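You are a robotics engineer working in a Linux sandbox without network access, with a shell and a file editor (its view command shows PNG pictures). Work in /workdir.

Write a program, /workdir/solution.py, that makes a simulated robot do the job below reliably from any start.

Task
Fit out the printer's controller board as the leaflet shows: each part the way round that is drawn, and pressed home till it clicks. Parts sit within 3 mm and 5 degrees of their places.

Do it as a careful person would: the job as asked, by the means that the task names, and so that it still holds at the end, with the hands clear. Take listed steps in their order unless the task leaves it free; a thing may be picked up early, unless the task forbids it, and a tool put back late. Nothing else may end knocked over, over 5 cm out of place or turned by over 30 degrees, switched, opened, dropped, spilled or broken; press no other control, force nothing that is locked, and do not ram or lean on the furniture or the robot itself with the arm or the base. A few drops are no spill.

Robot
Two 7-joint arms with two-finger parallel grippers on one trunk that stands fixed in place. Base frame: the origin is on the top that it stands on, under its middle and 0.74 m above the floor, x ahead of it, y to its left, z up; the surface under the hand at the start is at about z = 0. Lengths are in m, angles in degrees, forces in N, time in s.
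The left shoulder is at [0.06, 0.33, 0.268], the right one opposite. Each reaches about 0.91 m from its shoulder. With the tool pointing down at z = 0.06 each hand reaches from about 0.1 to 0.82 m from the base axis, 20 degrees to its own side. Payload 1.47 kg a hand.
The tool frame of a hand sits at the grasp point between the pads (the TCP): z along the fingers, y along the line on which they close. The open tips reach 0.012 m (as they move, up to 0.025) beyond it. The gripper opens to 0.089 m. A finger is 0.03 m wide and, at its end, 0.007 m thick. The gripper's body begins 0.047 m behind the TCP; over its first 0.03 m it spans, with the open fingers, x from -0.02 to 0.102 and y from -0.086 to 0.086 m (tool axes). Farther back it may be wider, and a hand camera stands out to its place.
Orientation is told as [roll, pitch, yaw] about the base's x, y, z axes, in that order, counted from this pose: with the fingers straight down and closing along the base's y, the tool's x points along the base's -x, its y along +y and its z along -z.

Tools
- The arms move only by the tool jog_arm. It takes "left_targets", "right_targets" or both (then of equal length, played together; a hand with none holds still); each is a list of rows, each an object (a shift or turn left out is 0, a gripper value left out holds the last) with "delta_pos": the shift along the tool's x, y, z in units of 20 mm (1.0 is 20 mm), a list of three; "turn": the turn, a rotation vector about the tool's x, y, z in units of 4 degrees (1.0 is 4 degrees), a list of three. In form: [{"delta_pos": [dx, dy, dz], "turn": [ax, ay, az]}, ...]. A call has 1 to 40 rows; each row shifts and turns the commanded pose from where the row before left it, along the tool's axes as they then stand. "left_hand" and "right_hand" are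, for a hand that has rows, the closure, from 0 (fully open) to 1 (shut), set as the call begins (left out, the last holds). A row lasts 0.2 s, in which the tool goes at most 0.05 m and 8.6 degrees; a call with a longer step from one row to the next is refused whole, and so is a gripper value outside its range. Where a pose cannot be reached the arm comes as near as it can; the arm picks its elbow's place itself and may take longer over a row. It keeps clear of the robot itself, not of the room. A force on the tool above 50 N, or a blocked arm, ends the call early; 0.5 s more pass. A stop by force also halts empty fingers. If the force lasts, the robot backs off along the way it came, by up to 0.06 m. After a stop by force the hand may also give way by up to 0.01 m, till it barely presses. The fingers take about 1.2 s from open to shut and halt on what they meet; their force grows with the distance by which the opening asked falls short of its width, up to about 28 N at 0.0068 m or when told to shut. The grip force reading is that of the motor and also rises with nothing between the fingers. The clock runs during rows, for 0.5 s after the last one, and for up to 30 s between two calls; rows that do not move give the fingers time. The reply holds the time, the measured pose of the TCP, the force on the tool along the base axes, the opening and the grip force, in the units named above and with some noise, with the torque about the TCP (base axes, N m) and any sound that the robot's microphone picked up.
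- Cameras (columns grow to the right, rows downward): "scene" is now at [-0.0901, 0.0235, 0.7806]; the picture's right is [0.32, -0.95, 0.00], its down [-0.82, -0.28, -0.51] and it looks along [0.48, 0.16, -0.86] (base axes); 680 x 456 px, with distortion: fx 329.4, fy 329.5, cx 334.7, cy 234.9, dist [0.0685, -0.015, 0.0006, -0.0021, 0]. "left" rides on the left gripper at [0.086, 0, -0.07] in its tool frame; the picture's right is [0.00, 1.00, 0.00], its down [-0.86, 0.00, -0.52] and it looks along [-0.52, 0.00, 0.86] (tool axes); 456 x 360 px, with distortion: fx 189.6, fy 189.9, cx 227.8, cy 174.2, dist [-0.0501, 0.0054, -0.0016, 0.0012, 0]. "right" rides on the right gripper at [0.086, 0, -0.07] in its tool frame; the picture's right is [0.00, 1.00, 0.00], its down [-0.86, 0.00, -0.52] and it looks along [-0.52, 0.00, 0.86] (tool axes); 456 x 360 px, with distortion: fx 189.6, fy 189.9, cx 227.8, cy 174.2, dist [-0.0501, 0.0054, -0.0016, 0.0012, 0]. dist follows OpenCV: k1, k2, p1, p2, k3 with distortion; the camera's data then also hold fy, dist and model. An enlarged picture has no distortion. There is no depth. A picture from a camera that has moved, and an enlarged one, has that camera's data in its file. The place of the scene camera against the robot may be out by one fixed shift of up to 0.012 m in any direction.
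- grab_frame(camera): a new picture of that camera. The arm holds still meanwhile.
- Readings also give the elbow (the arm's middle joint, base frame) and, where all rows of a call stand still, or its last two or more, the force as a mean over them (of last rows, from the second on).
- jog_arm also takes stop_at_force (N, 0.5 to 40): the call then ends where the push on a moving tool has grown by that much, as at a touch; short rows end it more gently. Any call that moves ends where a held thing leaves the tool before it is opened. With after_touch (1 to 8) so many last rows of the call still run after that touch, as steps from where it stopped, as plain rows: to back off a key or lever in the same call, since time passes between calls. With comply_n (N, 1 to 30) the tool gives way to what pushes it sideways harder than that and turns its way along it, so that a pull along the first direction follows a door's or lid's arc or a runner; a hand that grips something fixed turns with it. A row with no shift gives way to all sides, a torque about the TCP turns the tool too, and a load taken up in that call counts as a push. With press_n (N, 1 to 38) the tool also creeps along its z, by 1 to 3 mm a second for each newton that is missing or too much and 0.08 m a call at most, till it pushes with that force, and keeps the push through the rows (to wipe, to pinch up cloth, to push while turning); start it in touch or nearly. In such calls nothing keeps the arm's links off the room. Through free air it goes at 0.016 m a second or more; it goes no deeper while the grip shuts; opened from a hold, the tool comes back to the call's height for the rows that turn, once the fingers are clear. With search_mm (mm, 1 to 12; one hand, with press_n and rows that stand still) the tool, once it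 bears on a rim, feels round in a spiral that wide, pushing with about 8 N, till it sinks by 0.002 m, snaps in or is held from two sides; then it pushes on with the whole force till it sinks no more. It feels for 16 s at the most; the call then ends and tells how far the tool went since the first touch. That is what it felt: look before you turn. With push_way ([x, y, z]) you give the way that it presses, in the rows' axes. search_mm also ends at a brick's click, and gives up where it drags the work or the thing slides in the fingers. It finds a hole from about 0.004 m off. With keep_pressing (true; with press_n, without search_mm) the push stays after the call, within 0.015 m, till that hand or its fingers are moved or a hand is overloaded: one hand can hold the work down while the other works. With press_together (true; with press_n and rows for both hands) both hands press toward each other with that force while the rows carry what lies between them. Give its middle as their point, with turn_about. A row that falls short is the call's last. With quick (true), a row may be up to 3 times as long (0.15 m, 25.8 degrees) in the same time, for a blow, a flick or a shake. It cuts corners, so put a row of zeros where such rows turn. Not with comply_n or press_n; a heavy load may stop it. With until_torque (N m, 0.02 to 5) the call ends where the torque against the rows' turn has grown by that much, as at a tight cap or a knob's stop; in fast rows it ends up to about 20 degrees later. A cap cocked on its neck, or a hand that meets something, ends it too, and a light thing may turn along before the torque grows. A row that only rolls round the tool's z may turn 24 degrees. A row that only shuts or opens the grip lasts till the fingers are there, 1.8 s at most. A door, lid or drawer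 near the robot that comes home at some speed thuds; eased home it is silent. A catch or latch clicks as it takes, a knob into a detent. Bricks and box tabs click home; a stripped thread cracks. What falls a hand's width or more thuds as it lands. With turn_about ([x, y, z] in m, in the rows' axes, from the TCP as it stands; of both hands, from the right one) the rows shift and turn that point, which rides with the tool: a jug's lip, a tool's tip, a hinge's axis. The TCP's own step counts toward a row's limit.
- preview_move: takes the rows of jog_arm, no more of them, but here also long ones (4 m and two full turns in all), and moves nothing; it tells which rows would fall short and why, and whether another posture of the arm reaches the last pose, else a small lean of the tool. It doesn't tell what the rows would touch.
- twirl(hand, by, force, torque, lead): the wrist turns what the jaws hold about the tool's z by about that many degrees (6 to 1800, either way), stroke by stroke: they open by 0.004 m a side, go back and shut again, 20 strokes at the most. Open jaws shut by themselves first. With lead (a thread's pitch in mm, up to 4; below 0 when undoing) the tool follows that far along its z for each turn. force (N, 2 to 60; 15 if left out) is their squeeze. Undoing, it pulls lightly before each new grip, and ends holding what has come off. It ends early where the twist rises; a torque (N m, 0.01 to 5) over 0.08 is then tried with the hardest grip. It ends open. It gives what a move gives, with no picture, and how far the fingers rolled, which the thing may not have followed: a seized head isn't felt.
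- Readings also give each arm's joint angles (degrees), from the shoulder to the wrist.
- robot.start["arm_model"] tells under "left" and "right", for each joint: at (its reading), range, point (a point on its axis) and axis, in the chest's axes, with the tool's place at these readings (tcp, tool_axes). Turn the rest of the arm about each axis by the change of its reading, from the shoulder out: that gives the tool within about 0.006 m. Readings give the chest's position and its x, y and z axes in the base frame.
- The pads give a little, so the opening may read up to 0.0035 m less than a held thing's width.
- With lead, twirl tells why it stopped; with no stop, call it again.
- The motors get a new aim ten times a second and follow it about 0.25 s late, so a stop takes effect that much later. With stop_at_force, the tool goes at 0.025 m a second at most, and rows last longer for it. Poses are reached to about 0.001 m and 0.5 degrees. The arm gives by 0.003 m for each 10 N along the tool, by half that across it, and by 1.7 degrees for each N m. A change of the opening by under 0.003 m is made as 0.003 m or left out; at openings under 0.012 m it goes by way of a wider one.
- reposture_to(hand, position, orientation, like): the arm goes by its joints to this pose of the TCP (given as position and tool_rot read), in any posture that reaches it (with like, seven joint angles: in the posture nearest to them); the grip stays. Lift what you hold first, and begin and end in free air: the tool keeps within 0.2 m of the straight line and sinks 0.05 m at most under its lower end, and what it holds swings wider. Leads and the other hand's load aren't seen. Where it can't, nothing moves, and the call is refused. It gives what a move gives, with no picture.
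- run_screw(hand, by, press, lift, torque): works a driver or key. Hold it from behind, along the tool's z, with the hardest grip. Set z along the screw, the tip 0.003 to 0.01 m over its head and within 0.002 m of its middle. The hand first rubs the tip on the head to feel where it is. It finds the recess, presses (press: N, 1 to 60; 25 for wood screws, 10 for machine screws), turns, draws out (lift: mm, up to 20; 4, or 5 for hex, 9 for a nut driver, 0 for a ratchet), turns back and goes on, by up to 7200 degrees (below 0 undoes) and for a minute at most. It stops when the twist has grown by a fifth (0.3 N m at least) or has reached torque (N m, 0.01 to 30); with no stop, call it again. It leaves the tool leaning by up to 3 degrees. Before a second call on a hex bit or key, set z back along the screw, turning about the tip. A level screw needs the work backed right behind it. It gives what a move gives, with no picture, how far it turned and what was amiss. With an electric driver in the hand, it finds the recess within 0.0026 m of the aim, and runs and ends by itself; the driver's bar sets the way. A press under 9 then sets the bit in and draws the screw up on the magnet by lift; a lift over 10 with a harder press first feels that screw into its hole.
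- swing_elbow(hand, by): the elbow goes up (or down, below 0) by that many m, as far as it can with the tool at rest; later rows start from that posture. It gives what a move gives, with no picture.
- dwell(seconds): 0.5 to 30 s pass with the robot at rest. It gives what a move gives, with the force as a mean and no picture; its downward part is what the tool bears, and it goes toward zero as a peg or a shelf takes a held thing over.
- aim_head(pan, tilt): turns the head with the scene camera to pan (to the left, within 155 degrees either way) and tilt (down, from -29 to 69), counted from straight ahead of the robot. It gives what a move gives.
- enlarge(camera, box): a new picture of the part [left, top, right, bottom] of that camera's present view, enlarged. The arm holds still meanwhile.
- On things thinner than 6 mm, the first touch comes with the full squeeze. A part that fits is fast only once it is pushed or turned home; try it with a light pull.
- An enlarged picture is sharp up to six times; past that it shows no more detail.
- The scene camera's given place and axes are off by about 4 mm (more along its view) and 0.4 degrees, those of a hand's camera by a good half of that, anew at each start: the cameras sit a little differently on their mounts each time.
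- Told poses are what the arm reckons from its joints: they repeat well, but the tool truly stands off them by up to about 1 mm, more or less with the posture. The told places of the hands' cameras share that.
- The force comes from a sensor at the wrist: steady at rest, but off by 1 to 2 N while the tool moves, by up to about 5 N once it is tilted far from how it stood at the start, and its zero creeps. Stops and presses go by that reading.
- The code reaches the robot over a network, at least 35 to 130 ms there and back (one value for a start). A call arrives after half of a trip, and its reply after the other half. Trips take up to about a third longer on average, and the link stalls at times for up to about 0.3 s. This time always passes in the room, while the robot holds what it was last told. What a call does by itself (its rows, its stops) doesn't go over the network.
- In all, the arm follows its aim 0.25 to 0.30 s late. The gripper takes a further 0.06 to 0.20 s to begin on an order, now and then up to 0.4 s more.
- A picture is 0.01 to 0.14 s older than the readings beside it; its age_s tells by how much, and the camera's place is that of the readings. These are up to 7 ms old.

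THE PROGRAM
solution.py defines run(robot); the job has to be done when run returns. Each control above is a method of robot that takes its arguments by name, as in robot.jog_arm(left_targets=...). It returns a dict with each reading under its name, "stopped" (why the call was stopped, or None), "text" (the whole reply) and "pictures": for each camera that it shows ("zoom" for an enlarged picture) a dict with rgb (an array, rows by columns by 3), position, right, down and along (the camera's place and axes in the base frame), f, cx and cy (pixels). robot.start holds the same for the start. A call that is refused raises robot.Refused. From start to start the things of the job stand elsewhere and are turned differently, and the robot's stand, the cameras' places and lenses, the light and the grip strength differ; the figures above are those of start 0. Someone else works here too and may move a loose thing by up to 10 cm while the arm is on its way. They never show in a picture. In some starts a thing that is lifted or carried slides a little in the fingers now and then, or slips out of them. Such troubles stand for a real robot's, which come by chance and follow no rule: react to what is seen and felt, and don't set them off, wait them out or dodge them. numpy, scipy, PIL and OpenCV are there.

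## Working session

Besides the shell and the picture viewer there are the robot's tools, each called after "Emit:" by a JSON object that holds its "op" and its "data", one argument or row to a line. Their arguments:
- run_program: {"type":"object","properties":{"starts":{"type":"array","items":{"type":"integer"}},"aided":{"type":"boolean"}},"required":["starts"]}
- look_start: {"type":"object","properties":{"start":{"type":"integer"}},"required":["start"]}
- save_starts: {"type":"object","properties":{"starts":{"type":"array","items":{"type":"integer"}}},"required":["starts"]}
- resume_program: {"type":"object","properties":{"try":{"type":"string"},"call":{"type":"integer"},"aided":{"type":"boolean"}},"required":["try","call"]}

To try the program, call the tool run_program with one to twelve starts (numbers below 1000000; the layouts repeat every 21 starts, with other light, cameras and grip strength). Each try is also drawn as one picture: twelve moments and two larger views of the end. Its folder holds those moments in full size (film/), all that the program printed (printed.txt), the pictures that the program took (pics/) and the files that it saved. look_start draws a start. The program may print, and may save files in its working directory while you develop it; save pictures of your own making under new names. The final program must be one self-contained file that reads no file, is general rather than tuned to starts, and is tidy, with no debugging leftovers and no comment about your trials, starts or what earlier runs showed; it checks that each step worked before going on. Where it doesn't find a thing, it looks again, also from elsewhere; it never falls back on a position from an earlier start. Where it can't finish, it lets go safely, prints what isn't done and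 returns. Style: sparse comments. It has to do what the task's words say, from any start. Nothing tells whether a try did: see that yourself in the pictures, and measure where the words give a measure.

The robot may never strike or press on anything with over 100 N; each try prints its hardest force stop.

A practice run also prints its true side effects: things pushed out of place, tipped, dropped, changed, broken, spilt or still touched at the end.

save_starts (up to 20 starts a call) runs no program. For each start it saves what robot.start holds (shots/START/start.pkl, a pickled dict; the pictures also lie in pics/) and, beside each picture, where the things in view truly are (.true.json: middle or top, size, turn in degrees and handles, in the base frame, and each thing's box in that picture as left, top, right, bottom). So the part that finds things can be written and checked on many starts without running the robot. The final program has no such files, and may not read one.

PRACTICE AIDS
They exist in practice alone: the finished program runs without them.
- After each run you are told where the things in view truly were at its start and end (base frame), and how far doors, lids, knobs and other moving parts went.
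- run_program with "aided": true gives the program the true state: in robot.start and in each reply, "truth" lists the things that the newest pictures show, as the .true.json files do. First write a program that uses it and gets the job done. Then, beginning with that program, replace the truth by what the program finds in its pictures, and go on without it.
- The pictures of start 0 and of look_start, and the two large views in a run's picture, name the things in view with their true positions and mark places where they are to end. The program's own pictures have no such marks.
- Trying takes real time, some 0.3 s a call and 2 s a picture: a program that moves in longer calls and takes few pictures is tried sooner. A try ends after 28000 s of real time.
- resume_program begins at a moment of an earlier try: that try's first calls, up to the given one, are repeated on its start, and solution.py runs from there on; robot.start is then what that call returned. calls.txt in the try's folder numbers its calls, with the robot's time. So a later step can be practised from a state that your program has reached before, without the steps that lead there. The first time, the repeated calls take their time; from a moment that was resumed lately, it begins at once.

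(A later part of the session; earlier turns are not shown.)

```bash
cd /workdir && cat src/k_skills.py src/l_main.py; cat x9.py; cat x5.py
```

```text
# ---------------------------------------------------------------- handling

def depth(thing, grip):
    """How far a thing reaches in between the fingers."""
    inmost = apply(grip.held, corners(thing.shape.lo, thing.shape.hi))[:, 2].min()
    return min(tip_reach(grip.width) - inmost, 0.03)


def lowest(T, width):
    tips = place(T, hand_balls(width))
    return (tips[:, 2] - tips[:, 3]).min()


def shut(arm, thing, grip):
    """Closes the fingers on a thing and makes sure that they have it."""
    arm.grip(0)
    note('shut', arm.hand, thing.kind.name, arm.width * 1000, 'for', grip.width * 1000, 'F', arm.reading('grip_force'), arm.force, diff(thing.T @ inv(grip.held), arm.T))  #D
    if not -min(0.004, grip.width / 2) < arm.width - grip.width < 0.002:
        raise Trouble(f'the fingers did not close on the {thing.kind.name}')
    thing.rebase(arm)
    thing.own[1, 3] += (apply(grip.held, thing.shape.middle) - apply(thing.own, thing.shape.middle))[1]
    arm.holds_at, thing.misses = arm.width, 0


def pick(way, thing, first):
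    """Takes a thing from the table; the hand is over it, and first is a picture from there."""
    arm, grip = way.arm, way.grip
    over = backed(thing.T @ inv(grip.held), 0.105)
    if gap(arm.T, over) > 0.008:
        arm.go(over, tolerance=4, still=0)
    arm.go(backed(thing.T @ inv(grip.held), depth(thing, grip) + 0.008), width=way.opening)
    pic = arm.look(thing.middle, thing.shape.radius + 0.008)
    keep('pick ' + thing.kind.name, pic, tool=arm.T, T0=thing.T, first=bare(first))  #D
    if sharpen([first, pic], thing, doubt((3, 3, 0.6), (0.7, 0.7, 5))) < 0.4:
        raise Trouble(f'the {thing.kind.name} is not where it was')
    target = thing.T @ inv(grip.held)
    spare = lowest(target, grip.width)
    if arm.feel(backed(target, 0.002 * (spare < 0.0015)), 0.004, 5):
        raise Trouble('the fingers met something')
    if spare < 0.0015 and arm.feel(shifted(target, -0.003 * Z), 0.0008, 3):
        table = lowest(arm.T, arm.width)
        note('touch', diff(target, arm.T), spare * 1000, table * 1000, arm.force, v=2)  #D
        if table > 0.0025:
            raise Trouble('the fingers met something')
        target, thing.T = shifted(target, table * Z), shifted(thing.T, table * Z)
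    if spare < 0.0015 or gap(arm.T, target) > 1.3 * MM:
        arm.go(target)
    shut(arm, thing, grip)
    arm.go(shifted(arm.T, 0.1 * Z), tolerance=5, step=0.02)
    check_load(arm)


def fetch(rig, plan):
    """Has a close look at a loose part, and takes it up if the plan for it still holds."""
    kind = plan.kind
    if missing(rig, kind):
        search(rig, kind)
    loose = [thing for thing in rig.all(kind) if thing.base is not rig.board]
    loose = [thing for thing in loose if gap(thing.T, rig.board.T @ plan.seat) < kind.travel + 0.005] or loose
    if kind is CARD and loose[0].base and loose[0].vague:
        read_card(rig, loose[0])
    thing, way = plan.pick(sorted(loose, key=lambda thing: (thing.misses, thing.vague, norm(thing.middle - rig.board.middle))))
    note('way', kind.name, thing.middle * 1000, way.arm.hand, 'open', way.opening * 1000, way.grip.width * 1000, 'tilt', np.degrees(np.arccos(-(thing.T @ inv(way.grip.held))[2, 2].clip(-1, 1))))  #D
    arm, believed = way.arm, thing.T
    arm.travel(way.q)
    first = look_around(arm, thing)
    path = np.array([backed(thing.T @ inv(way.grip.held), by) for by in (0.105, 0.05, 0)])
    way = reach(arm, thing, way.grip)
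    if way and gap(arm.T, path[0]) < 0.04 and angle(arm.T, path[0]) < 20 and arm.space(thing).along(arm.q, path, way.opening) is not None:
        thing.misses += 1
        pick(way, thing, first)
    elif gap(believed, thing.T) < 0.002 and angle(believed, thing.T) < 3:
        arm.barred.append(arm.q)
        raise Trouble(f'the {kind.name} can not be taken up from here')


def hand_over(giver, q, way):
    """Passes the part to the other hand, which takes it by its top."""
    thing, taker, grip = giver.load, way.arm, way.grip
    giver.travel(q)
    if check_load(giver):
        return
    taker.travel(way.q)
    thing.misses += 1
    first = taker.look(thing.middle, thing.shape.radius + 0.012)
    keep('meet ' + thing.kind.name, first, tool=taker.T, T0=thing.T)  #D
    seen = Thing(thing.kind, shake_in(first, thing, 6))
    spread = doubt((1.5, 1.5, 1.5), (1.5, 1.5, 1.5))
    sharpen([first.of(thing)], seen, spread)
    taker.go(backed(seen.T @ inv(grip.held), depth(seen, grip) + 0.007), width=way.opening)
    pic = taker.look(seen.middle, seen.shape.radius + 0.008)
    keep('take ' + thing.kind.name, pic, tool=taker.T, T0=seen.T)  #D
    if sharpen([first.of(thing), pic.of(thing)], seen, spread) < 0.3:
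        raise Trouble(f'the {thing.kind.name} is not where the other hand should have it')
    note('meet', diff(thing.T, seen.T), v=2)  #D
    target = seen.T @ inv(grip.held)
    if taker.feel(target, 0.003, 4):
        raise Trouble('the hands met')
    if gap(taker.T, target) > 1.3 * MM:
        taker.go(target)
    thing.T = seen.T
    shut(taker, thing, grip)
    giver.grip(giver.width + 0.008)
    giver.back_off(0.09)
    check_load(taker)


def put_down(arm, plan, onward=True):
    """Lays the load on a free place on the table."""
    thing, kind = arm.load, arm.load.kind
    rests = [rest @ alike for rest in (*kind.rests, np.eye(4)) for alike in kind.alike]
    rest = min(rests, key=lambda rest: (rest @ inv(thing.own))[2, 2])
    found = onward and plan.lay_by(arm, thing, arm.hold, rest) or plan.lay_by(arm, thing, arm.hold, rest, False)
    if not found:
        raise Trouble(f'there is no place to lay the {kind.name} down')
    there, way = found
    note('lay', kind.name, there[:3, 3] * 1000)  #D
    arm.travel(way.q)
    check_load(arm)
    arm.go(shifted(there, 0.008 * Z) @ inv(thing.own))
    arm.feel(shifted(there, -0.004 * Z) @ inv(thing.own), 0.001, 3)
    thing.rebase(None)
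    thing.misses = 0
    arm.grip(way.opening)
    arm.back_off(0.1)


# ---------------------------------------------------------------- fitting

def push(arm, forces, zero, sink):
    """Pushes straight down, harder step by step, till a click is heard or the tool has sunk so far; returns how far it sank."""
    clicks, start = arm.rig.clicks, arm.T[2, 3]
    for force in forces:
        stopped = arm.bear(force, zero)
        note('push', force, arm.force - zero, (arm.T[2, 3] - start) * 1000, arm.rig.clicks - clicks, v=2)  #D
        if stopped or arm.rig.clicks > clicks or start - arm.T[2, 3] > sink:
            break
    return start - arm.T[2, 3]


def lower(arm, by, zero):
    """Lowers the load by so much at most, giving way to the side, till it bears firmly or clicks."""
    clicks, floor = arm.rig.clicks, arm.T[2, 3] - by
    for _ in range(6):
        touched = arm.feel(shifted(arm.aim, (floor - arm.aim[2, 3]) * Z), 0.0008, 7)
        note('lower', touched, (arm.T[2, 3] - floor) * 1000, arm.force - zero, v=2)  #D
        if not touched or arm.rig.clicks > clicks or push(arm, (9, 12), zero, 0.0015) < 0.0009 or arm.rig.clicks > clicks:
            return


def press_home(arm, thing):
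    """Presses on a part that stands in its seat with the shut fingers; returns whether it clicked or is felt to be home."""
    kind, clicks = thing.kind, arm.rig.clicks
    top = 0.0075 if kind is BRIDGE else kind.shape.hi[2]
    turns = thing.T @ pose(rot(2, np.arange(0, 360, 90)) @ DOWN, (top + tip_reach(0)) * Z)
    home = turns[angle(turns, arm.T).argmin()]
    for _ in range(2):
        arm.go(backed(home, min(kind.travel, 0.007) + 0.003))
        arm.grip(0)
        zero = arm.force
        touched = arm.feel(backed(home, -0.002), 0.0008, 3)
        proud = arm.T[2, 3] - home[2, 3]
        note('proud', kind.name, proud * 1000, touched, diff(home, arm.T))  #D
        if not touched or proud > kind.travel - 0.0005:
            return False
        proud -= push(arm, (15, 23, 30, 36, 41, 45, 48, 51), zero, proud + 0.0015)
        note('pressed', kind.name, proud * 1000, arm.rig.clicks - clicks)  #D
        arm.relax()
        if arm.rig.clicks > clicks:
            return True
    return abs(proud) < 0.0012


def insert(arm, T, q):
    """Sets the load into its seat, which is at T, and presses it home."""
    rig, thing = arm.rig, arm.load
    board, kind, clicks = rig.board, thing.kind, rig.clicks
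    seat = inv(board.T) @ T
    rim = shifted(seat, kind.travel * Z)

    def over(height, aside=0.0):
        return board.T @ shifted(rim, aside + height * Z) @ inv(thing.own)

    def height():
        return (inv(board.T) @ thing.T - rim)[2, 3]

    def close_up():
        pic = arm.look(apply(board.T @ rim, 0.01 * Z), kind.shape.radius + 0.018)
        keep('seat ' + kind.name, pic, T0=board.T, tool=arm.T, held=thing.own, seat=seat)  #D
        return pic

    def fit_board(pics, spread):
        pics[-1].blockers[thing] = thing.shape, thing.T
        if sharpen(pics, board, spread) < 0.35:
            raise Trouble('the board is not where it was')

    arm.travel(q)
    slid = check_load(arm)
    wide = find_board(arm, T[:3, 3])
    if slid or gap(arm.T, over(0.07)) > 0.025 or angle(arm.T, over(0)) > 10:
        return
    thing.misses += 1
    arm.go(over(0.008, kind.beside), still=2)
    zero, close = arm.force, close_up()
    if check_load(arm, close):
        return arm.back_off(0.062)
    fit_board([wide, close], doubt((1, 1, 0.7), (0.15, 0.15, 0.5)))

    # The foot first lands on the rim: that gives the depth, which one camera can't tell closely.
    arm.go(over(0.004, kind.beside))
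    if not arm.feel(over(-0.003, kind.beside), 0.0006, 2.5) or height() > 0.003:
        raise Trouble(f'the {kind.name} does not land on the rim of its seat')
    note('rim', kind.name, arm.hand, height() * 1000)  #D
    thing.T = shifted(thing.T, -height() * Z)
    for nudge in (0, 0.9 * MM, -0.9 * MM):
        close = close_up()
        sharpen([close], thing, doubt((1, 0.5, 0.05), (1, 2, 1), arm.T[:3, :3]))
        fit_board([close], doubt((1, 1, 0), (0, 0, 0.15)))
        aside = nudge * unit((inv(board.T) @ arm.T)[:3, 0] * (1, 1, 0))
        arm.jog([shifted(arm.aim, 0.002 * Z), over(0.002, aside)])
        note('aim', diff(over(0.002, aside), arm.T), v=2)  #D
        lower(arm, kind.travel + 0.004, zero)
        note('lowered', kind.name, height() * 1000, 'of', kind.travel * 1000, diff(over(height()), arm.T), arm.force - zero, rig.clicks - clicks)  #D
        if height() < -0.0015:
            break
        arm.relax()
    if rig.clicks == clicks and kind is not PILLAR and height() < -0.0015:
        push(arm, (17,), zero, 1)
    arm.relax()
    if rig.clicks == clicks:
        check_load(arm)
        note('in', kind.name, height() * 1000, diff(board.T @ seat, thing.T))  #D
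        if not -0.003 < height() + kind.travel < (0.003 if kind is PILLAR else kind.travel - 0.001) or thing.T[2, 2] < 0.99:
            arm.go(shifted(arm.T, (0.005 - min(height(), 0)) * Z), tolerance=3, step=0.004)
            raise Trouble(f'the {kind.name} does not go in')
    inmost, standing = depth(thing, arm.hold), thing.T
    thing.base, thing.own = board, seat
    try:
        arm.grip(arm.width + 0.005)
        if rig.clicks == clicks and kind is not PILLAR:
            arm.back_off(inmost + 0.005)
            if not press_home(arm, thing):
                raise Trouble(f'the {kind.name} does not click home')
    except Trouble:
        thing.base, thing.own = None, standing
        raise
    finally:
        arm.back_off(0.08)
    show('fitted', [(arm.look(thing.middle, kind.shape.radius + 0.01).of(thing), thing.shape, thing.T)])  #D
    note('FITTED', kind.name, [(t['name'], t['centre'], t['yaw'], t['tilt']) for t in _D['truth'] if norm(np.array(t['centre']) - thing.middle) < 0.012], thing.middle * 1000, heading(thing.T))  #D


# ---------------------------------------------------------------- the job

def get_ready(rig):
    """Lifts the hands, calibrates their cameras and finds the things."""
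    rows = {f'{arm.hand}_targets': [{'delta_pos': [0, 0, (arm.T[2, 3] - 0.4) / 0.08]}] * 4 for arm in rig.arms}
    rig.call('jog_arm', **rows)
    for arm in rig.arms:
        arm.aim = arm.T
        arm.calibrate()
    for view in ((10, 56), (30, 50), (-15, 50)):
        if missing(rig, BOARD) or missing(rig, LEAFLET):
            survey(rig, *view)
    if missing(rig, BOARD):
        raise Trouble('the board is not to be seen')


def withdraw(rig):
    """Takes the hands out of close quarters after something went wrong."""
    for arm in sorted(rig.arms, key=lambda arm: bool(arm.load)):
        try:
            if not arm.load and arm.width > MM and arm.reading('grip_force') > 5:
                arm.grip(arm.width + 0.008)
            hand, mate = (place(one.T, one.balls()) for one in (arm, arm.other))
            room = min(apart(hand, mate), arm.space().room(hand) - 0.02)
            if room < 0.02 or room < 0.08 and arm.space().hand_room(backed(arm.T, 0.08), arm.width) > room + 0.02:
                arm.back_off(0.08)
        except Trouble as trouble:
            note('while withdrawing', trouble)  #D
            continue


def advance(rig, plan):
    """Takes the next step toward having a part on the plan's seat."""
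    arm = next((arm for arm in rig.arms if arm.load), None)
    if not arm:
        return fetch(rig, plan)
    if arm.load.misses < 3:
        ways = list(seatings(arm, plan.kind, plan.seat, arm.hold))
        if ways:
            return insert(arm, *min(ways, key=lambda way: effort(arm, way[1]) + rig.jitter()))
        ways = list(itertools.islice(meeting(arm, arm.load, arm.hold, plan.takes(arm.other)), 10))
        if ways:
            return hand_over(arm, *min(ways, key=lambda way: effort(arm, way[0]) + effort(arm.other, way[1].q) + 2 * way[1].grip.cost))
    return put_down(arm, plan)


def fitted(rig, kind):
    return sum(thing.kind is kind for thing in rig.on_board())


def fill(rig, kind, seat):
    """Gets one more part of this kind home, on that seat."""
    count = fitted(rig, kind)
    rig.count_troubles(0)
    note('==', kind.name, count, 'real', int(time.time() - _D['t0']))  #D
    for _ in range(30):
        try:
            advance(rig, Plan(rig, kind, seat))
        except Trouble as trouble:
            note('TROUBLE', trouble)  #D
            rig.count_troubles(rig.troubles + 1)
            withdraw(rig)
            if rig.troubles > 11:
                raise trouble
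        if fitted(rig, kind) > count:
            return
    raise Trouble(f'no {kind.name} could be fitted')


def finish(rig):
    """Lays down whatever is still held, and takes the hands away."""
    for arm in sorted(rig.arms, key=lambda arm: not arm.load):
        for _ in range(3):
            try:
                if arm.load:
                    put_down(arm, Plan(rig, arm.load.kind, None), onward=False)
                arm.park()
                break
            except Trouble:
                withdraw(rig)


def run(robot):
    rig = Rig(robot)
    try:
        get_ready(rig)
        for kind in STEPS:
            for seat in kind.seats:
                fill(rig, kind, seat)
    except Trouble as trouble:
        print(f'Stopped: {trouble}.')
    finish(rig)
    left = [f'{kind.count - fitted(rig, kind)} {kind.name}' for kind in STEPS if fitted(rig, kind) < kind.count]
    print(f'Not fitted: {", ".join(left)}.' if left else 'All parts are fitted.')


WHO = {(0.27, 0.36): RELAY, (0.53, 0.07): RELAY, (0.41, 0.3): RELAY, (0.34, 0.28): FUSE, (0.56, 0.09): RADIO, (0.37, 0.24): RADIO, (0.17, -0.13): RADIO,
       (0.34, 0.35): RADIO, (0.28, 0.25): FUSE, (0.26, 0.17): FUSE, (0.4, 0.28): RELAY, (0.35, 0.2): FUSE}
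_lower = lower


class Done(Exception):
    pass


def lower(arm, by, zero):
    rig, thing = arm.rig, arm.load
    kind = thing.kind
    seat = min((rig.board.T @ s @ kind.alike[i] for s in kind.seats for i in range(kind.turns)), key=lambda T: gap(T, thing.T) + angle(T, thing.T) / 100)
    rim = shifted(seat, kind.travel * Z)
    tz = arm.reading('torque')

    def state():
        R = rim[:3, :3].T
        return np.r_[diff(rim, thing.T), R @ (arm.force - zero), R @ (arm.reading('torque') - tz) * 1000]

    def h():
        return (thing.T - rim)[2, 3] * 1000

    moves = dict(x=pose(p=0.0016 * X), y=pose(p=0.0016 * Y), yaw=pose(rot(2, 2)), rx=pose(rot(0, 2.5)), ry=pose(rot(1, 2.5)))
    names = ['x', 'yaw', 'ry', 'y', 'rx', 'search']
    for trial in range(7):
        arm.feel(shifted(arm.aim, -0.006 * Z), 0.0008, 6)
        arm.bear(7, zero); arm.bear(7, zero)
        note('X trial', trial, 'hang', state())
        h0 = h()
        for name in names[trial % 6:] + names[:trial % 6]:
            if h0 < -2.2: break
            if name == 'search':
                r = rig.call('jog_arm', **{f'{arm.hand}_targets': [{}] * 2}, press_n=10, search_mm=1.5)
                arm.aim = arm.T
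                note('X search', state(), str(r['stopped'])[:150], r['text'][:200].replace('\n', ' '))
            else:
                base, foot = arm.aim, shifted(rim, -0.001 * Z)
                for M in (moves[name], inv(moves[name]), np.eye(4)):
                    arm.jog(between(arm.aim, foot @ M @ inv(foot) @ base, [1 / 3, 2 / 3, 1]), still=2)
                    note('X', name, state())
            arm.bear(7, zero)
            note('X after', name, 'sunk', h0 - h(), state())
            if h() < h0 - 0.9 or rig.clicks: break
        if rig.clicks: note('X click'); break
        arm.relax()
        arm.go(shifted(arm.T, 0.009 * Z), step=0.004, tolerance=3)
        pic = arm.look(apply(rim, 0.01 * Z), kind.shape.radius + 0.018)
        keep('seat ' + kind.name, pic, T0=rig.board.T, tool=arm.T, held=thing.own, seat=inv(rig.board.T) @ seat)
        before, b0 = thing.T, rig.board.T
        sharpen([pic], thing, doubt((1, 0.5, 0.05), (1, 2, 1), arm.T[:3, :3]))
        pic.blockers[thing] = thing.shape, thing.T
        sharpen([pic], rig.board, doubt((1, 1, 0), (0, 0, 0.15)))
        rim = rig.board.T @ inv(b0) @ rim
        seat = rig.board.T @ inv(b0) @ seat
        note('X slid', diff(before, thing.T), 'board', diff(b0, rig.board.T))
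        arm.go(shifted(rim, 0.002 * Z) @ inv(thing.own))
    raise Done()


def run(robot):
    import traceback
    rig = Rig(robot)
    c = np.array([x for x in robot.start['truth'] if 'board' in x['name']][0]['centre'][:2])
    kind = WHO[min(WHO, key=lambda k: norm(c - k))]
    try:
        get_ready(rig)
        fill(rig, kind, kind.seats[0])
    except Done:
        pass
    except Exception:
        note('CRASH', traceback.format_exc())
    note('END real', int(time.time() - _D['t0']))


TODO = {(0.27, 0.36): [(DRIVER, 0), (FUSE, 0), (RADIO, 0)], (0.34, 0.27): [(RADIO, 0), (CARD, 0), (NARROW, 0)],
        (0.41, 0.21): [(PILLAR, 0), (PILLAR, 1), (BRIDGE, 0)], (0.41, 0.22): [(PILLAR, 0), (PILLAR, 1), (BRIDGE, 0)],
        (0.28, 0.25): [(WIDE, 0), (RELAY, 0), (PILLAR, 1)], (0.36, 0.24): [(CARD, 0), (DRIVER, 2), (DRIVER, 3)], (0.37, 0.24): [(CARD, 0), (DRIVER, 2), (DRIVER, 3)],
        (0.34, 0.2): [(NARROW, 1), (RELAY, 0), (FUSE, 1)], (0.35, 0.2): [(NARROW, 1), (RELAY, 0), (FUSE, 1)]}


def run(robot):
    import traceback
    rig = Rig(robot)
    lay = tuple(np.round([x for x in robot.start['truth'] if 'board' in x['name']][0]['centre'][:2], 2))
    try:
        get_ready(rig)
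        note('missing', [(k.name, missing(rig, k)) for k in STEPS + [BOARD, HOLDER, LEAFLET] if missing(rig, k)], len(rig.unseen))
        for kind, i in TODO.get(lay, [(DRIVER, 0), (FUSE, 0)]):
            try: fill(rig, kind, kind.seats[i])
            except Trouble as e:
                note('GIVEUP', e); finish(rig)
    except Exception:
        note('CRASH', traceback.format_exc())
    note('END real', int(time.time() - _D['t0']))
```

```bash
cd /workdir && cat lg.py st.py st2.py; cat devhead.py 2>/dev/null | head -120; cat fk.sh
```

```text
import sys,re
run=sys.argv[1]; a=int(sys.argv[2]) if len(sys.argv)>2 else 0; b=int(sys.argv[3]) if len(sys.argv)>3 else 10**9; v=int(sys.argv[4]) if len(sys.argv)>4 else 0
import glob
out=[];last=None
for l in open(glob.glob(f'runs/{run}*/log.txt')[0] if '/' not in run else run):
    m=re.match(r'\s*(\. )?(\d+)s c(\d+) (.*)',l)
    if not m: out.append(l.rstrip()); continue
    sub,t,c,txt=m.groups(); c=int(c)
    if not a<=c<=b: continue
    w=txt.split()[0]
    if w in('rep','find','sweep','mount') and v<3: continue
    if v<2 and w=='!' and ('changed by as much' in txt): continue
    if v<2 and w=='!' and 'heard' in txt: txt='HEARD '+txt.split("'heard': ")[1]
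    if v<1 and sub and w in('fit','held','again','aim','meet','push','!','touch'): continue
    txt=txt.replace('np.float64','').replace('-0.0 ','0 ').replace(' 0.0 ',' 0 ')
    out.append(f'c{c} {txt[:150]}')
print('\n'.join(out))
import sys,glob,re,collections
import numpy as np
rows=collections.defaultdict(list)
for f in sorted(glob.glob(f'runs/{sys.argv[1]}_*/log.txt')):
    s=f.split('start')[1].split('/')[0]; cur=None
    for l in open(f):
        m=re.match(r'\s*(\. )?(\d+)s c(\d+) (.*)',l)
        if not m: continue
        c,t=m.group(3),m.group(4)
        m=re.match(r'rim (.*) (left|right) (\S+)',t)
        if m: cur=[f'{s}:c{c} {m.group(2)[0]} rim{float(m.group(3)):.1f}']; rows[m.group(1)].append(cur); F=0; continue
        if cur is None: continue
        if t.startswith('push'): F=t.split()[1]
        m=re.match(r'lowered .* (\S+) of (\S+) .* (\d+)$',t)
        if m: cur.append(f'L{float(m.group(1))+float(m.group(2)):.1f}'+('*' if m.group(3)!='0' else ''))
        m=re.match(r'proud \D+? (-?[\d.]+) (\w+)',t)
        if m: cur.append(f'P{float(m.group(1)):.1f}')
        m=re.match(r'pressed \D+? (-?[\d.]+) (\d)',t)
        if m: cur.append(f'{F}N>{float(m.group(1)):.1f}'+('*' if m.group(2)!='0' else ''))
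        if t.startswith('FITTED'): cur.append('ok'); cur=None
        elif t.startswith('TROUBLE'): cur.append('!'+t.split()[-1]); cur=None
for k,v in rows.items():
    if len(sys.argv)>2 and not any(a in k for a in sys.argv[2:]): continue
    print('##',k); print(' | '.join(' '.join(r) for r in v))
import sys,glob,re
for f in sorted(glob.glob(f'runs/{sys.argv[1]}_*/log.txt')):
    s=f.split('start')[1].split('/')[0]; cur=None
    for l in open(f):
        m=re.match(r'\s*(\. )?(\d+)s c(\d+) (.*)',l)
        if not m: continue
        c,t=m.group(3),m.group(4)
        m=re.match(r'proud (\D+?) (-?[\d.]+) (\w+)',t)
        if m and any(a in m.group(1) for a in sys.argv[2:]): cur=f'{s}:c{c} {m.group(1)} P{m.group(2)}:'; P=float(m.group(2)); continue
        if cur is None: continue
        m=re.match(r'push (\d+) \[(.*)\] (\S+) (\d)',t)
        if m: F=list(map(float,m.group(2).split())); cur+=f' {F[2]:.0f}N({F[0]:.0f},{F[1]:.0f}) {P+float(m.group(3)):.1f}'+'*'*int(m.group(4))
        elif t.startswith(('pressed','TROUBLE')): print(cur); cur=None


# ---- dev only
import pickle, time, os
_D = dict(t=0, n=0, calls=0, t0=time.time(), truth=[], k=0, v=1)
def _f(a):
    if isinstance(a, (float, np.floating)): return f'{a:.2f}'
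    if isinstance(a, np.ndarray) and a.dtype.kind == 'f': return '[' + ' '.join(f'{x:.1f}' for x in a.ravel()) + ']'
    return str(a)
def note(*a, v=1):
    with open(os.environ.get('LOG', 'log.txt'), 'a') as f: print(('' if v == 1 else '    . ') + f"{_D['t']:.0f}s c{_D['calls']}", *map(_f, a), file=f)
def diff(A, B):
    E = inv(A) @ B
    return np.r_[E[:3, 3] * 1000, Rotation.from_matrix(E[:3, :3]).as_rotvec(degrees=True)]
def trace(rig, tool, args, reply):
    _D['calls'] += 1; _D['t'] = reply.get('t', _D['t']); _D['rig'] = rig
    if reply.get('truth') and reply.get('pictures'): _D['truth'] = reply['truth']
    odd = [k for k in reply if k not in _D.setdefault('keys', set(rig.robot.start) | {'stopped', 'text', 'left_mean force', 'right_mean force', 'stops so far'}) and 'stopped' not in k and 'since' not in k and 'allow' not in k and 'times' not in k]
    if reply.get('stopped') or odd: note('!', tool, str(reply.get('stopped'))[:110], {k: reply[k] for k in odd}, v=2)
def sketch(pic, items, centre=None, half=None, size=330, text=None):
    if centre is None: centre = apply(items[0][1], items[0][0].middle)
    if half is None: half = items[0][0].radius * 1.25
    c = pic.project(centre); k = size / (2 * half / pic.pixel(centre))
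    M = np.array([[k, 0, size / 2 - k * c[0]], [0, k, size / 2 - k * c[1]]])
    im = cv2.warpAffine(np.ascontiguousarray(pic.rgb[..., ::-1]), M, (size, size), flags=cv2.INTER_CUBIC)
    for sh, T in items:
        pts, uv, n, l = pic.outline(sh, T); ok = pic.shows(pts)
        for p in uv[ok] * k + M[:, 2]: cv2.circle(im, tuple(np.round(p * 16).astype(int)), 9, (255, 0, 255), -1, cv2.LINE_AA, 4)
    if text: cv2.putText(im, text, (3, 14), 0, 0.45, (0, 255, 255), 1, cv2.LINE_AA)
    return im
def show(tag, views, centre=None, half=None):
    for pic, shape, T in views:
        _D['n'] += 1
        cv2.imwrite(f"v{_D['n']:03d}_{tag.replace(' ', '_')}.jpg", sketch(pic, [(shape, T)], centre, half, text=f"{_D['n']} c{_D['calls']} {tag}"), [1, 88])
def bare(pic):
    names = {id(v.shape): k for k, v in globals().items() if isinstance(v, Kind)}; names[id(BARE_HOLDER)] = 'BARE_HOLDER'
    return dict(rgb=cv2.imencode('.png', pic.rgb)[1], f=pic.f, centre=pic.centre, T=pic.T, balls=pic.balls,
                blockers=[(names.get(id(s)) or round(float(s.bounds[3, 0, 1] - 0.00084 * 0) * 2, 4), T) for s, T in pic.blockers.values()])
def keep(tag, pic, **more):
    pickle.dump(dict(bare(pic), **more), open(f"k{_D['calls']:04d}_{tag.replace(' ', '_')}.pkl", 'wb'))
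_run = run
def run(robot):
    import traceback
    try: _run(robot)
    except Exception: note('CRASH', traceback.format_exc())
    note('END real', int(time.time() - _D['t0']))
#!/bin/sh
echo "$@" | tr ' ' '\n' | OMP_NUM_THREADS=1 xargs -P2 -I{} sh -c 'python fake.py {} 2>&1 | tail -4'
```

```bash
cd /workdir && python st.py 023 radio relay fuse "fan bridge" | cut -c1-220 | head -120
```

```text
## radio
0:c323 l rim1.6 L4.9 L5.9 L4.9 P5.0 36N>-1.2* ok | 1:c310 l rim-0.9 L5.3 L5.3 L5.3 !in | 1:c350 l rim-1.9 L5.0 L5.3 L4.9 P4.8 30N>-0.7* ok | 10:c313 r rim0.2 L5.2 L5.2 L5.3 !in | 10:c342 r rim0.2 L4.8 L4.7 P5.2 41N>-1.4*
## relay
0:c601 l rim0.2 L5.4 L5.9 L5.3 P-2.8 !home | 1:c583 r rim0.6 L5.5 L5.8 L5.1 P5.6 51N>4.7 P4.8 51N>4.7 !home | 10:c613 l rim0.3 L5.6 L4.8 P6.7 !home | 16:c675 r rim-1.0 L6.5 L6.0 L5.6 P8.0 !home | 16:c737 r rim-1.3 L7.6 L
## fuse
16:c897 r rim-0.1 L3.5 P2.8 23N>-1.0* ok | 16:c1037 l rim-0.4 L3.8 P3.1 23N>-0.2* ok | 17:c596 r rim0.9 L4.3 P4.7 23N>-0.3* ok | 17:c666 l rim0.6 L4.9 L5.0 L3.0 ok | 5:c812 r rim-0.1 L5.1 L5.2 L4.2 ok | 5:c885 r rim0.3 L
```

```bash
cd /workdir && python st.py 023 radio relay fuse "fan bridge" | tr '|' '\n'; python st2.py 023 radio relay fuse | cut -c1-200
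```

```text
## radio
0:c323 l rim1.6 L4.9 L5.9 L4.9 P5.0 36N>-1.2* ok 
 1:c310 l rim-0.9 L5.3 L5.3 L5.3 !in 
 1:c350 l rim-1.9 L5.0 L5.3 L4.9 P4.8 30N>-0.7* ok 
 10:c313 r rim0.2 L5.2 L5.2 L5.3 !in 
 10:c342 r rim0.2 L4.8 L4.7 P5.2 41N>-1.4* ok 
 15:c295 l rim-0.2 L5.2 L6.1 L6.2 !in 
 15:c328 l rim-0.1 L5.4 L5.2 L5.1 P12.4 !home 
 16:c397 l rim0.1 L5.0 L4.5 P4.5 30N>0.0* ok 
 17:c292 r rim-0.5 L3.6 P3.0 23N>-0.8* ok 
 18:c383 l rim-0.5 L5.6 L5.4 L5.6 !in 
 18:c416 l rim0.1 L5.3 L5.2 L5.7 !in 
 18:c449 l rim-0.5 L5.4 L5.3 L5.4 !in 
 18:c496 l rim0.1 L5.6 L5.5 L5.2 !in 
 18:c529 l rim-0.4 L5.4 L5.2 L5.3 !in 
 18:c558 l rim-0.2 L5.3 L5.4 L5.4 !in 
 2:c321 l rim-0.7 L5.2 L5.3 L5.1 P8.5 !home 
 5:c282 r rim0.2 L4.8 L5.3 L5.4 !in 
 5:c311 r rim-0.3 L4.7 P3.4 30N>-1.1* ok 
 7:c303 r rim0.2 L5.2 L5.2 L5.7 !in 
 7:c333 r rim0.1 L4.7 L4.8 L5.3 !in 
 7:c363 r rim-0.3 L4.9 L5.0 L5.5 !in 
 9:c372 l rim-0.3 L5.4 L5.2 L6.1 !in 
 9:c404 l rim-0.1 L5.1 L5.1 L4.8 P4.2 51N>3.1 P3.7 48N>3.5 !home
## relay
0:c601 l rim0.2 L5.4 L5.9 L5.3 P-2.8 !home 
 1:c583 r rim0.6 L5.5 L5.8 L5.1 P5.6 51N>4.7 P4.8 51N>4.7 !home 
 10:c613 l rim0.3 L5.6 L4.8 P6.7 !home 
 16:c675 r rim-1.0 L6.5 L6.0 L5.6 P8.0 !home 
 16:c737 r rim-1.3 L7.6 L7.6 L7.4 !in 
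 16:c777 r rim-0.6 L5.2 P7.2 !home 
 16:c827 r rim0.5 L5.5 L5.4 L4.9 P4.7 23N>0.3* ok 
 17:c535 l rim1.2 L5.3 L6.1 L4.8 P4.5 30N>-0.6* ok 
 5:c759 r rim1.4 L4.7 P5.7 30N>-0.1* ok
## fuse
16:c897 r rim-0.1 L3.5 P2.8 23N>-1.0* ok 
 16:c1037 l rim-0.4 L3.8 P3.1 23N>-0.2* ok 
 17:c596 r rim0.9 L4.3 P4.7 23N>-0.3* ok 
 17:c666 l rim0.6 L4.9 L5.0 L3.0 ok 
 5:c812 r rim-0.1 L5.1 L5.2 L4.2 ok 
 5:c885 r rim0.3 L5.2 L5.0 L5.3 P7.4 !reach 
 5:c1007 r rim-0.2 L4.8 P6.5 !reach
0:c348 radio P4.97: 12N(-1,1) 4.2 18N(3,0) 3.5 24N(2,2) 2.2 25N(8,3) -1.2*
0:c626 relay P-2.84:
1:c375 radio P4.80: 15N(-1,1) 3.9 23N(-1,-0) 3.7 2N(-1,1) -0.7*
1:c608 relay P5.62: 13N(3,1) 4.7 22N(1,1) 4.5 30N(-2,-1) 4.5 36N(0,-1) 4.4 41N(-1,-0) 4.4 46N(-0,-0) 4.4 47N(-1,0) 4.3 2N(-1,0) 4.7
1:c621 relay P4.82: 14N(2,1) 4.6 22N(-1,-0) 4.5 32N(-1,-1) 4.5 36N(-1,-1) 4.4 42N(-1,-2) 4.4 44N(1,1) 4.4 49N(-0,-0) 4.3 2N(-1,0) 4.7
10:c361 radio P5.20: 14N(0,1) 4.8 23N(-1,1) 3.7 28N(-0,3) 2.1 36N(-1,-0) 2.0 35N(1,5) -1.4*
10:c633 relay P6.65:
15:c359 radio P12.40:
16:c417 radio P4.50: 13N(1,-2) 4.1 23N(-2,1) 4.0 18N(4,-1) 0.0*
16:c700 relay P8.04:
16:c790 relay P7.23:
16:c852 relay P4.72: 15N(-0,-1) 4.4 18N(-0,1) 0.3*
16:c911 fuse P2.79: 15N(0,-0) 2.2 19N(0,1) -1.0*
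16:c1050 fuse P3.14: 12N(-0,-0) 2.8 12N(1,-2) -0.2*
17:c306 radio P2.96: 14N(0,1) 2.4 19N(0,2) -0.8*
17:c560 relay P4.48: 12N(1,1) 3.9 19N(2,1) 3.3 23N(3,-1) -0.6*
17:c609 fuse P4.66: 13N(-0,1) 3.0 17N(1,1) -0.3*
2:c348 radio P8.53:
5:c324 radio P3.41: 15N(1,0) 3.0 22N(0,-0) 2.1 24N(1,4) -1.1*
5:c773 relay P5.66: 14N(0,2) 5.4 20N(1,2) 3.7 24N(1,3) -0.1*
5:c910 fuse P7.38:
5:c1020 fuse P6.54:
9:c430 radio P4.20: 13N(0,1) 3.6 23N(0,1) 3.4 30N(1,0) 3.2 35N(-1,-0) 3.1 42N(1,1) 2.9 45N(-0,1) 2.6 47N(-0,-1) 2.5 4N(-1,2) 3.1
9:c442 radio P3.70: 13N(1,-0) 3.5 22N(-1,-1) 3.2 30N(1,-1) 3.2 35N(-1,-0) 3.1 41N(1,0) 2.7 43N(-1,-1) 2.7 4N(0,1) 3.5
```

```bash
cd /workdir && for s in 0 16 2; do echo "## $s"; grep -h " X " runs/024_start$s/log.txt | cut -c1-140 | head -28; done
```

```text
## 0
95s c53 X trial 0 hang [-0.1 1.1 -0.8 0.1 0.0 -0.3 0.9 0.6 6.0 77.6 -66.2 -0.0]
97s c54 X x [0.1 1.0 -0.9 0.2 0.4 -0.3 -4.0 1.7 5.0 155.8 176.5 -10.0]
99s c55 X x [-0.1 0.9 -0.9 0.1 -0.3 -0.3 5.4 1.6 5.4 100.7 -147.8 -0.0]
100s c56 X x [-0.1 1.0 -0.9 -0.0 -0.1 -0.3 2.9 0.5 6.2 51.4 -51.6 -0.0]
102s c57 X after x sunk 0.20 [0.0 1.0 -1.0 0.1 0.1 -0.3 -0.5 1.2 5.9 65.2 55.2 0.0]
103s c58 X yaw [-0.1 0.7 -1.0 0.3 0.1 1.8 -1.4 0.7 5.6 89.6 98.9 -10.0]
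105s c59 X yaw [0.2 0.3 -0.8 -0.1 0.2 -2.3 -1.2 -0.1 6.9 -44.5 105.0 0.0]
107s c60 X yaw [0.1 0.1 -0.9 0.2 0.1 -0.3 -1.1 0.7 5.7 88.5 76.6 -10.0]
108s c61 X after yaw sunk 0.10 [0.1 0.1 -0.9 0.2 0.1 -0.3 -1.1 0.7 5.7 74.9 72.7 -10.0]
110s c62 X ry [-0.1 0.1 -1.1 0.1 2.5 -0.3 -0.3 -1.0 7.0 28.2 30.1 0.0]
111s c63 X ry [-0.2 0.1 -1.2 0.1 -2.3 -0.1 2.0 -0.7 6.9 22.3 -1.0 0.0]
113s c64 X ry [-0.2 0.4 -1.3 -0.0 0.0 -0.2 -0.3 -1.0 7.1 4.9 8.7 10.0]
114s c65 X after ry sunk 0.50 [-0.2 0.3 -1.3 0.1 -0.1 -0.2 1.6 0.0 6.3 65.0 -47.7 -0.0]
116s c66 X y [-0.2 0.4 -1.3 -0.1 -0.1 -0.2 0.9 -1.5 7.2 -6.9 -53.4 -0.0]
118s c67 X y [-0.2 -0.2 -1.1 0.6 0.0 -0.2 1.0 4.4 4.4 209.8 -14.0 0.0]
119s c68 X y [-0.1 -0.2 -1.1 0.1 -0.1 -0.2 1.6 -0.2 8.6 -34.1 -61.1 -0.0]
121s c69 X after y sunk 0.30 [-0.1 -0.2 -1.1 0.2 0.1 -0.2 -0.7 1.1 5.6 100.1 35.7 0.0]
122s c70 X rx [0.0 -0.3 -0.9 2.4 0.3 -0.3 -0.1 0.4 6.5 15.6 48.5 -10.0]
124s c71 X rx [-0.3 -1.5 -1.8 -2.6 0.1 -0.4 1.3 0.3 5.2 15.4 -54.4 10.0]
126s c72 X rx [0.0 -1.3 -1.9 -0.2 -0.1 -0.5 0.2 -1.6 5.6 -51.6 -51.4 -0.0]
127s c73 X after rx sunk 1.10 [0.0 -1.3 -1.9 0.1 0.1 -0.5 -1.2 1.0 6.2 35.9 2.8 10.0]
130s c76 X slid [-0.2 -0.1 0.0 0.5 0.1 0.3] board [0.2 -0.2 0.0 0.0 0.0 0.0]
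136s c80 X trial 1 hang [-0.3 -0.1 -1.5 0.0 -0.0 -0.3 1.5 -1.3 8.6 42.6 -46.7 -10.0]
138s c81 X yaw [-0.2 -0.3 -1.5 0.1 0.1 1.5 1.3 -1.8 9.3 -66.2 -77.5 -30.0]
139s c82 X yaw [-0.2 -0.5 -1.7 -0.2 0.2 -2.3 2.3 -1.5 8.8 30.0 -28.2 40.0]
141s c83 X yaw [-0.2 -0.6 -1.8 0.0 0.1 -0.3 2.0 -0.5 6.4 38.8 -33.1 -10.0]
142s c84 X after yaw sunk 0.40 [-0.1 -0.5 -1.9 0.1 0.3 -0.3 -0.9 -0.8 8.6 46.7 42.6 0.0]
144s c85 X ry [-0.3 -0.5 -1.5 0.1 3.0 -0.2 -1.4 -1.1 8.6 85.5 9.5 -10.0]
## 16
136s c71 X trial 0 hang [-0.2 -0.5 -1.3 -0.2 -0.0 0.1 0.3 1.0 7.6 81.9 -26.4 -0.0]
138s c72 X x [0.1 -0.5 -1.3 -0.2 0.3 0.1 -2.4 0.4 6.4 68.4 75.7 -0.0]
140s c73 X x [-0.4 -0.5 -1.8 -0.1 -0.2 0.2 2.5 1.3 8.5 117.4 -124.6 0.0]
141s c74 X x [-0.5 -0.5 -1.8 -0.2 -0.0 0.1 -0.2 0.9 6.4 64.0 -2.3 -0.0]
142s c75 X after x sunk 0.50 [-0.4 -0.5 -1.8 -0.3 -0.0 0.2 -0.1 -0.4 7.2 8.0 6.0 10.0]
144s c76 X yaw [-0.3 -0.4 -1.8 -0.2 -0.1 2.0 0.4 -0.7 7.3 16.3 61.9 -0.0]
146s c77 X yaw [-0.4 -0.4 -1.9 -0.3 0.2 -1.8 -0.1 -0.4 7.5 0.0 0.0 0.0]
147s c78 X yaw [-0.4 -0.5 -1.9 -0.2 -0.1 -0.0 -0.0 -0.5 7.5 16.1 11.9 -0.0]
148s c79 X after yaw sunk 0.60 [-0.4 -0.5 -1.9 -0.2 -0.1 -0.0 -0.2 -0.5 7.5 24.1 17.9 -0.0]
150s c80 X ry [-0.6 -0.6 -1.9 0.0 2.5 0.3 -1.4 -0.0 5.6 12.2 33.9 -0.0]
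152s c81 X ry [0.1 -0.3 -1.9 -0.2 -2.5 0.0 0.0 -0.4 6.1 -8.0 -6.0 0.0]
153s c82 X ry [-0.0 -0.7 -1.9 -0.1 -0.2 0.3 1.4 0.2 6.9 35.8 -48.2 -10.0]
154s c83 X after ry sunk 0.60 [0.0 -0.6 -1.9 -0.1 0.1 0.3 -1.1 -0.3 7.0 42.2 43.8 -0.0]
156s c84 X y [0.0 -0.6 -1.9 -0.3 0.1 0.4 -0.5 -2.4 6.9 -45.9 28.2 0.0]
158s c85 X y [0.0 -0.6 -1.9 0.2 -0.1 0.2 1.2 2.5 8.3 107.8 -44.5 -10.0]
159s c86 X y [-0.0 -0.7 -1.9 0.0 -0.1 0.2 0.8 1.0 7.9 67.9 -24.3 -10.0]
160s c87 X after y sunk 0.60 [0.0 -0.6 -1.9 -0.2 -0.0 0.3 -0.7 -1.0 5.9 4.1 28.0 -0.0]
162s c88 X rx [0.0 -0.6 -2.1 2.0 0.1 0.3 -0.6 -1.0 6.1 -3.9 22.0 -0.0]
164s c89 X rx [0.0 -0.8 -2.0 -2.4 -0.1 0.2 -0.2 -0.2 5.9 26.2 31.9 -0.0]
165s c90 X rx [-0.0 -0.7 -1.9 -0.4 -0.2 0.1 -0.9 -1.2 5.9 -27.7 54.1 -0.0]
166s c91 X after rx sunk 0.60 [-0.2 -0.7 -1.9 -0.2 -0.2 -0.0 0.7 0.5 7.9 61.9 -16.3 -0.0]
183s c92 X search [-0.3 -0.4 -4.5 -0.3 -0.0 -0.5 0.8 -2.4 7.7 -68.1 -25.7 0.0] None t: 183.3 left_position: [0.1174, 0.487, 0.6604] left_too
184s c93 X after search sunk 3.20 [-0.2 -0.5 -4.5 -0.1 -0.0 0.5 0.2 -0.3 7.7 -20.0 10.1 0.0]
188s c97 X slid [-0.0 0.9 0.0 -1.0 -0.1 -0.1] board [0.8 0.2 -0.0 0.0 0.0 0.0]
195s c102 X trial 1 hang [-0.4 -0.0 -1.6 -0.2 0.3 0.1 -0.5 -0.2 7.0 -20.0 10.1 -10.0]
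197s c103 X yaw [-0.7 -0.1 -1.6 -0.2 0.2 1.8 -0.5 -0.1 7.1 -27.7 54.1 -0.0]
199s c104 X yaw [-0.1 -0.1 -1.5 -0.0 0.1 -2.3 0.3 -0.1 7.4 -10.1 -19.9 0.0]
200s c105 X yaw [-0.4 -0.0 -1.5 -0.0 0.0 -0.3 -0.2 -0.1 7.1 -14.0 2.1 0.0]
## 2
75s c42 X trial 0 hang [-0.3 -1.1 -1.0 -0.3 0.1 -0.2 0.6 0.2 7.3 -21.7 -28.8 -0.0]
77s c43 X x [-0.3 -1.1 -1.0 -0.4 0.3 -0.3 -2.1 -1.1 6.2 -48.2 32.8 -10.0]
78s c44 X x [-0.3 -1.1 -1.0 -0.2 -0.0 -0.1 1.6 0.6 7.7 -23.9 -68.8 -0.0]
80s c45 X x [-0.3 -1.1 -1.0 -0.3 -0.0 -0.2 0.6 0.3 7.3 -12.8 -49.4 -0.0]
81s c46 X after x sunk -0.00 [-0.4 -1.1 -1.0 -0.3 0.2 -0.2 -0.5 -0.4 6.7 -39.4 12.2 -0.0]
83s c47 X yaw [-0.3 -1.2 -1.1 -0.2 0.1 2.0 -1.0 -0.5 6.7 -77.6 44.4 -30.0]
84s c48 X yaw [-0.4 -0.8 -1.1 0.1 0.1 -2.1 -0.6 0.9 7.7 1.7 30.0 20.0]
86s c49 X yaw [-0.4 -0.9 -1.1 -0.1 0.2 -0.3 -0.4 0.4 6.0 -45.4 82.7 -20.0]
87s c50 X after yaw sunk 0.10 [-0.4 -0.9 -1.1 -0.3 0.2 -0.2 -0.1 -0.1 7.0 -65.4 83.8 -10.0]
89s c51 X ry [-0.2 -0.8 -0.9 -0.4 2.6 0.0 -0.2 -0.4 6.7 -69.3 13.9 10.0]
90s c52 X ry [-0.2 -0.8 -1.0 -0.2 -2.3 0.3 -1.0 -1.1 6.5 -17.7 41.1 -0.0]
92s c53 X ry [-0.3 -0.7 -1.0 -0.4 -0.2 -0.0 -1.6 -1.0 6.5 -38.8 22.2 -10.0]
93s c54 X after ry sunk 0.00 [-0.4 -0.7 -1.0 -0.3 -0.0 -0.0 0.6 0.1 7.4 6.1 -70.5 -20.0]
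95s c55 X y [-0.4 -0.8 -0.9 -0.5 -0.0 0.0 0.3 -1.8 6.5 -63.8 -66.5 -10.0]
96s c56 X y [-0.3 -0.7 -1.0 -0.0 -0.1 -0.0 0.9 3.5 9.2 97.0 -55.5 10.0]
98s c57 X y [-0.4 -0.7 -1.0 -0.3 -0.0 -0.0 0.7 0.3 7.5 6.6 -60.5 0.0]
99s c58 X after y sunk 0.00 [-0.4 -0.7 -1.0 -0.3 -0.0 -0.0 0.7 0.3 7.4 16.6 -61.0 -10.0]
101s c59 X rx [-0.3 -0.8 -1.1 2.4 0.3 -0.2 -0.4 0.7 7.7 -11.1 -19.4 -0.0]
102s c60 X rx [-0.1 -1.0 -1.1 -2.7 -0.0 0.2 0.8 0.8 7.5 -19.4 11.1 -20.0]
104s c61 X rx [-0.2 -1.0 -1.2 0.1 -0.1 0.1 0.7 1.8 8.0 -30.5 -8.3 20.0]
105s c62 X after rx sunk 0.21 [-0.3 -1.0 -1.2 -0.2 -0.0 -0.0 -0.8 -1.1 4.9 -117.6 46.7 9.9]
122s c63 X search [-0.3 -1.0 -1.4 -0.0 -0.0 0.2 0.7 2.0 8.3 27.2 -51.6 -20.0] None t: 121.8 left_position: [0.5635, 0.151, 0.0858] left_tool
123s c64 X after search sunk 0.42 [-0.3 -1.0 -1.4 -0.0 -0.0 0.3 0.6 2.1 8.4 16.0 -71.0 0.0]
126s c68 X slid [0.1 -0.0 -0.0 -0.0 0.3 0.1] board [-0.4 -0.1 -0.0 0.0 -0.0 -0.0]
132s c72 X trial 1 hang [0.4 -0.9 -0.9 -0.2 -0.2 -0.1 0.3 -0.1 7.2 -40.5 -7.7 -0.0]
134s c73 X yaw [0.4 -1.2 -1.1 -0.0 0.2 1.8 0.3 -0.0 7.0 -71.6 -26.0 -20.0]
136s c74 X yaw [0.4 -1.0 -1.2 -0.2 -0.3 -2.0 0.9 2.4 8.6 27.7 -41.6 60.0]
137s c75 X yaw [0.4 -1.2 -1.2 -0.2 -0.1 -0.2 0.6 2.3 8.1 -2.2 -39.9 -10.0]
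```

```bash
cd /workdir && grep -h "TROUBLE" runs/023_*/log.txt | sed 's/.*TROUBLE //' | cut -c1-90 | sort | uniq -c | sort -rn; grep -h " ! " runs/023_*/log.txt | grep -v "changed by as much" | grep -v "'heard'" | sed 's/.* ! //' | cut -c1-260 | sed 's/[0-9.]\+/N/g' | sort | uniq -c | sort -rn | head -20
```

```text
     33 there is no way to take up a radio
     23 the board is not where it was
     22 the arm took another posture
     14 the radio does not go in
     10 there is no way to take up a relay
     10 the driver is not where it was
     10 a pose is out of reach
      9 no clear way
      8 the relay is not where it was
      6 no clear way to park
      5 the relay does not click home
      4 the driver slipped out of the fingers
      4 no radio is to be seen
      3 the radio does not click home
      3 the narrow terminal does not go in
      3 the fuse is not where it was
      2 the relay slipped out of the fingers
      2 the radio slipped out of the fingers
      2 the narrow terminal is not where it was
      2 the narrow terminal does not land on the rim of its seat
      2 the fuse can not be taken up from here
      1 there is no way to take up a driver
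      1 the relay does not go in
      1 the radio is not where it was
      1 the radio does not land on the rim of its seat
      1 the narrow terminal slipped out of the fingers
      1 the driver does not go in
      1 stopped in row 5 (left hand): the arm was blocked; the commanded pose is now the measured 
      1 stopped in row 4 (right hand): the arm was blocked (arm near the robot's body); the comman
      1 no relay is to be seen
     45 jog_arm None {'right hand out of reach, approached as far as the arm can': 'row N (row N: the arm is stretched; short by N m and N degrees)'}
     38 jog_arm None {'right hand out of reach, approached as far as the arm can': 'row N (row N: the arm would meet the other arm; short by N m and N degrees)'}
     27 jog_arm None {'left hand out of reach, approached as far as the arm can': 'row N (row N: the arm is stretched; short by N m and N degrees)'}
      9 jog_arm None {'right hand out of reach, approached as far as the arm can': "row N (row N: the arm would meet the robot's body; short by N m and N degrees)"}
      6 jog_arm None {'right hand out of reach, approached as far as the arm can': 'row N (row N: joint N at its end (N is at the shoulder); short by N m and N degrees)'}
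      3 jog_arm stopped in row N (left hand): the held thing left the tool; the commanded pose is now the measured one {}
      2 reposture_to stopped (left hand): the held thing left the tool; the commanded pose is now the measured one {}
      2 jog_arm stopped in row N (right hand): the force on the tool passed its limit at N N (the readings are from after the {}
      2 jog_arm stopped in row N (left hand): the force on the tool passed its limit at N N (the readings are from after the  {}
      1 jog_arm stopped in row N (right hand): the arm was blocked (arm near the robot's body); the commanded pose is now the  {}
      1 jog_arm stopped in row N (left hand): the arm was blocked; the commanded pose is now the measured one {'the left wrist leant on something, up to N N': ''}
```

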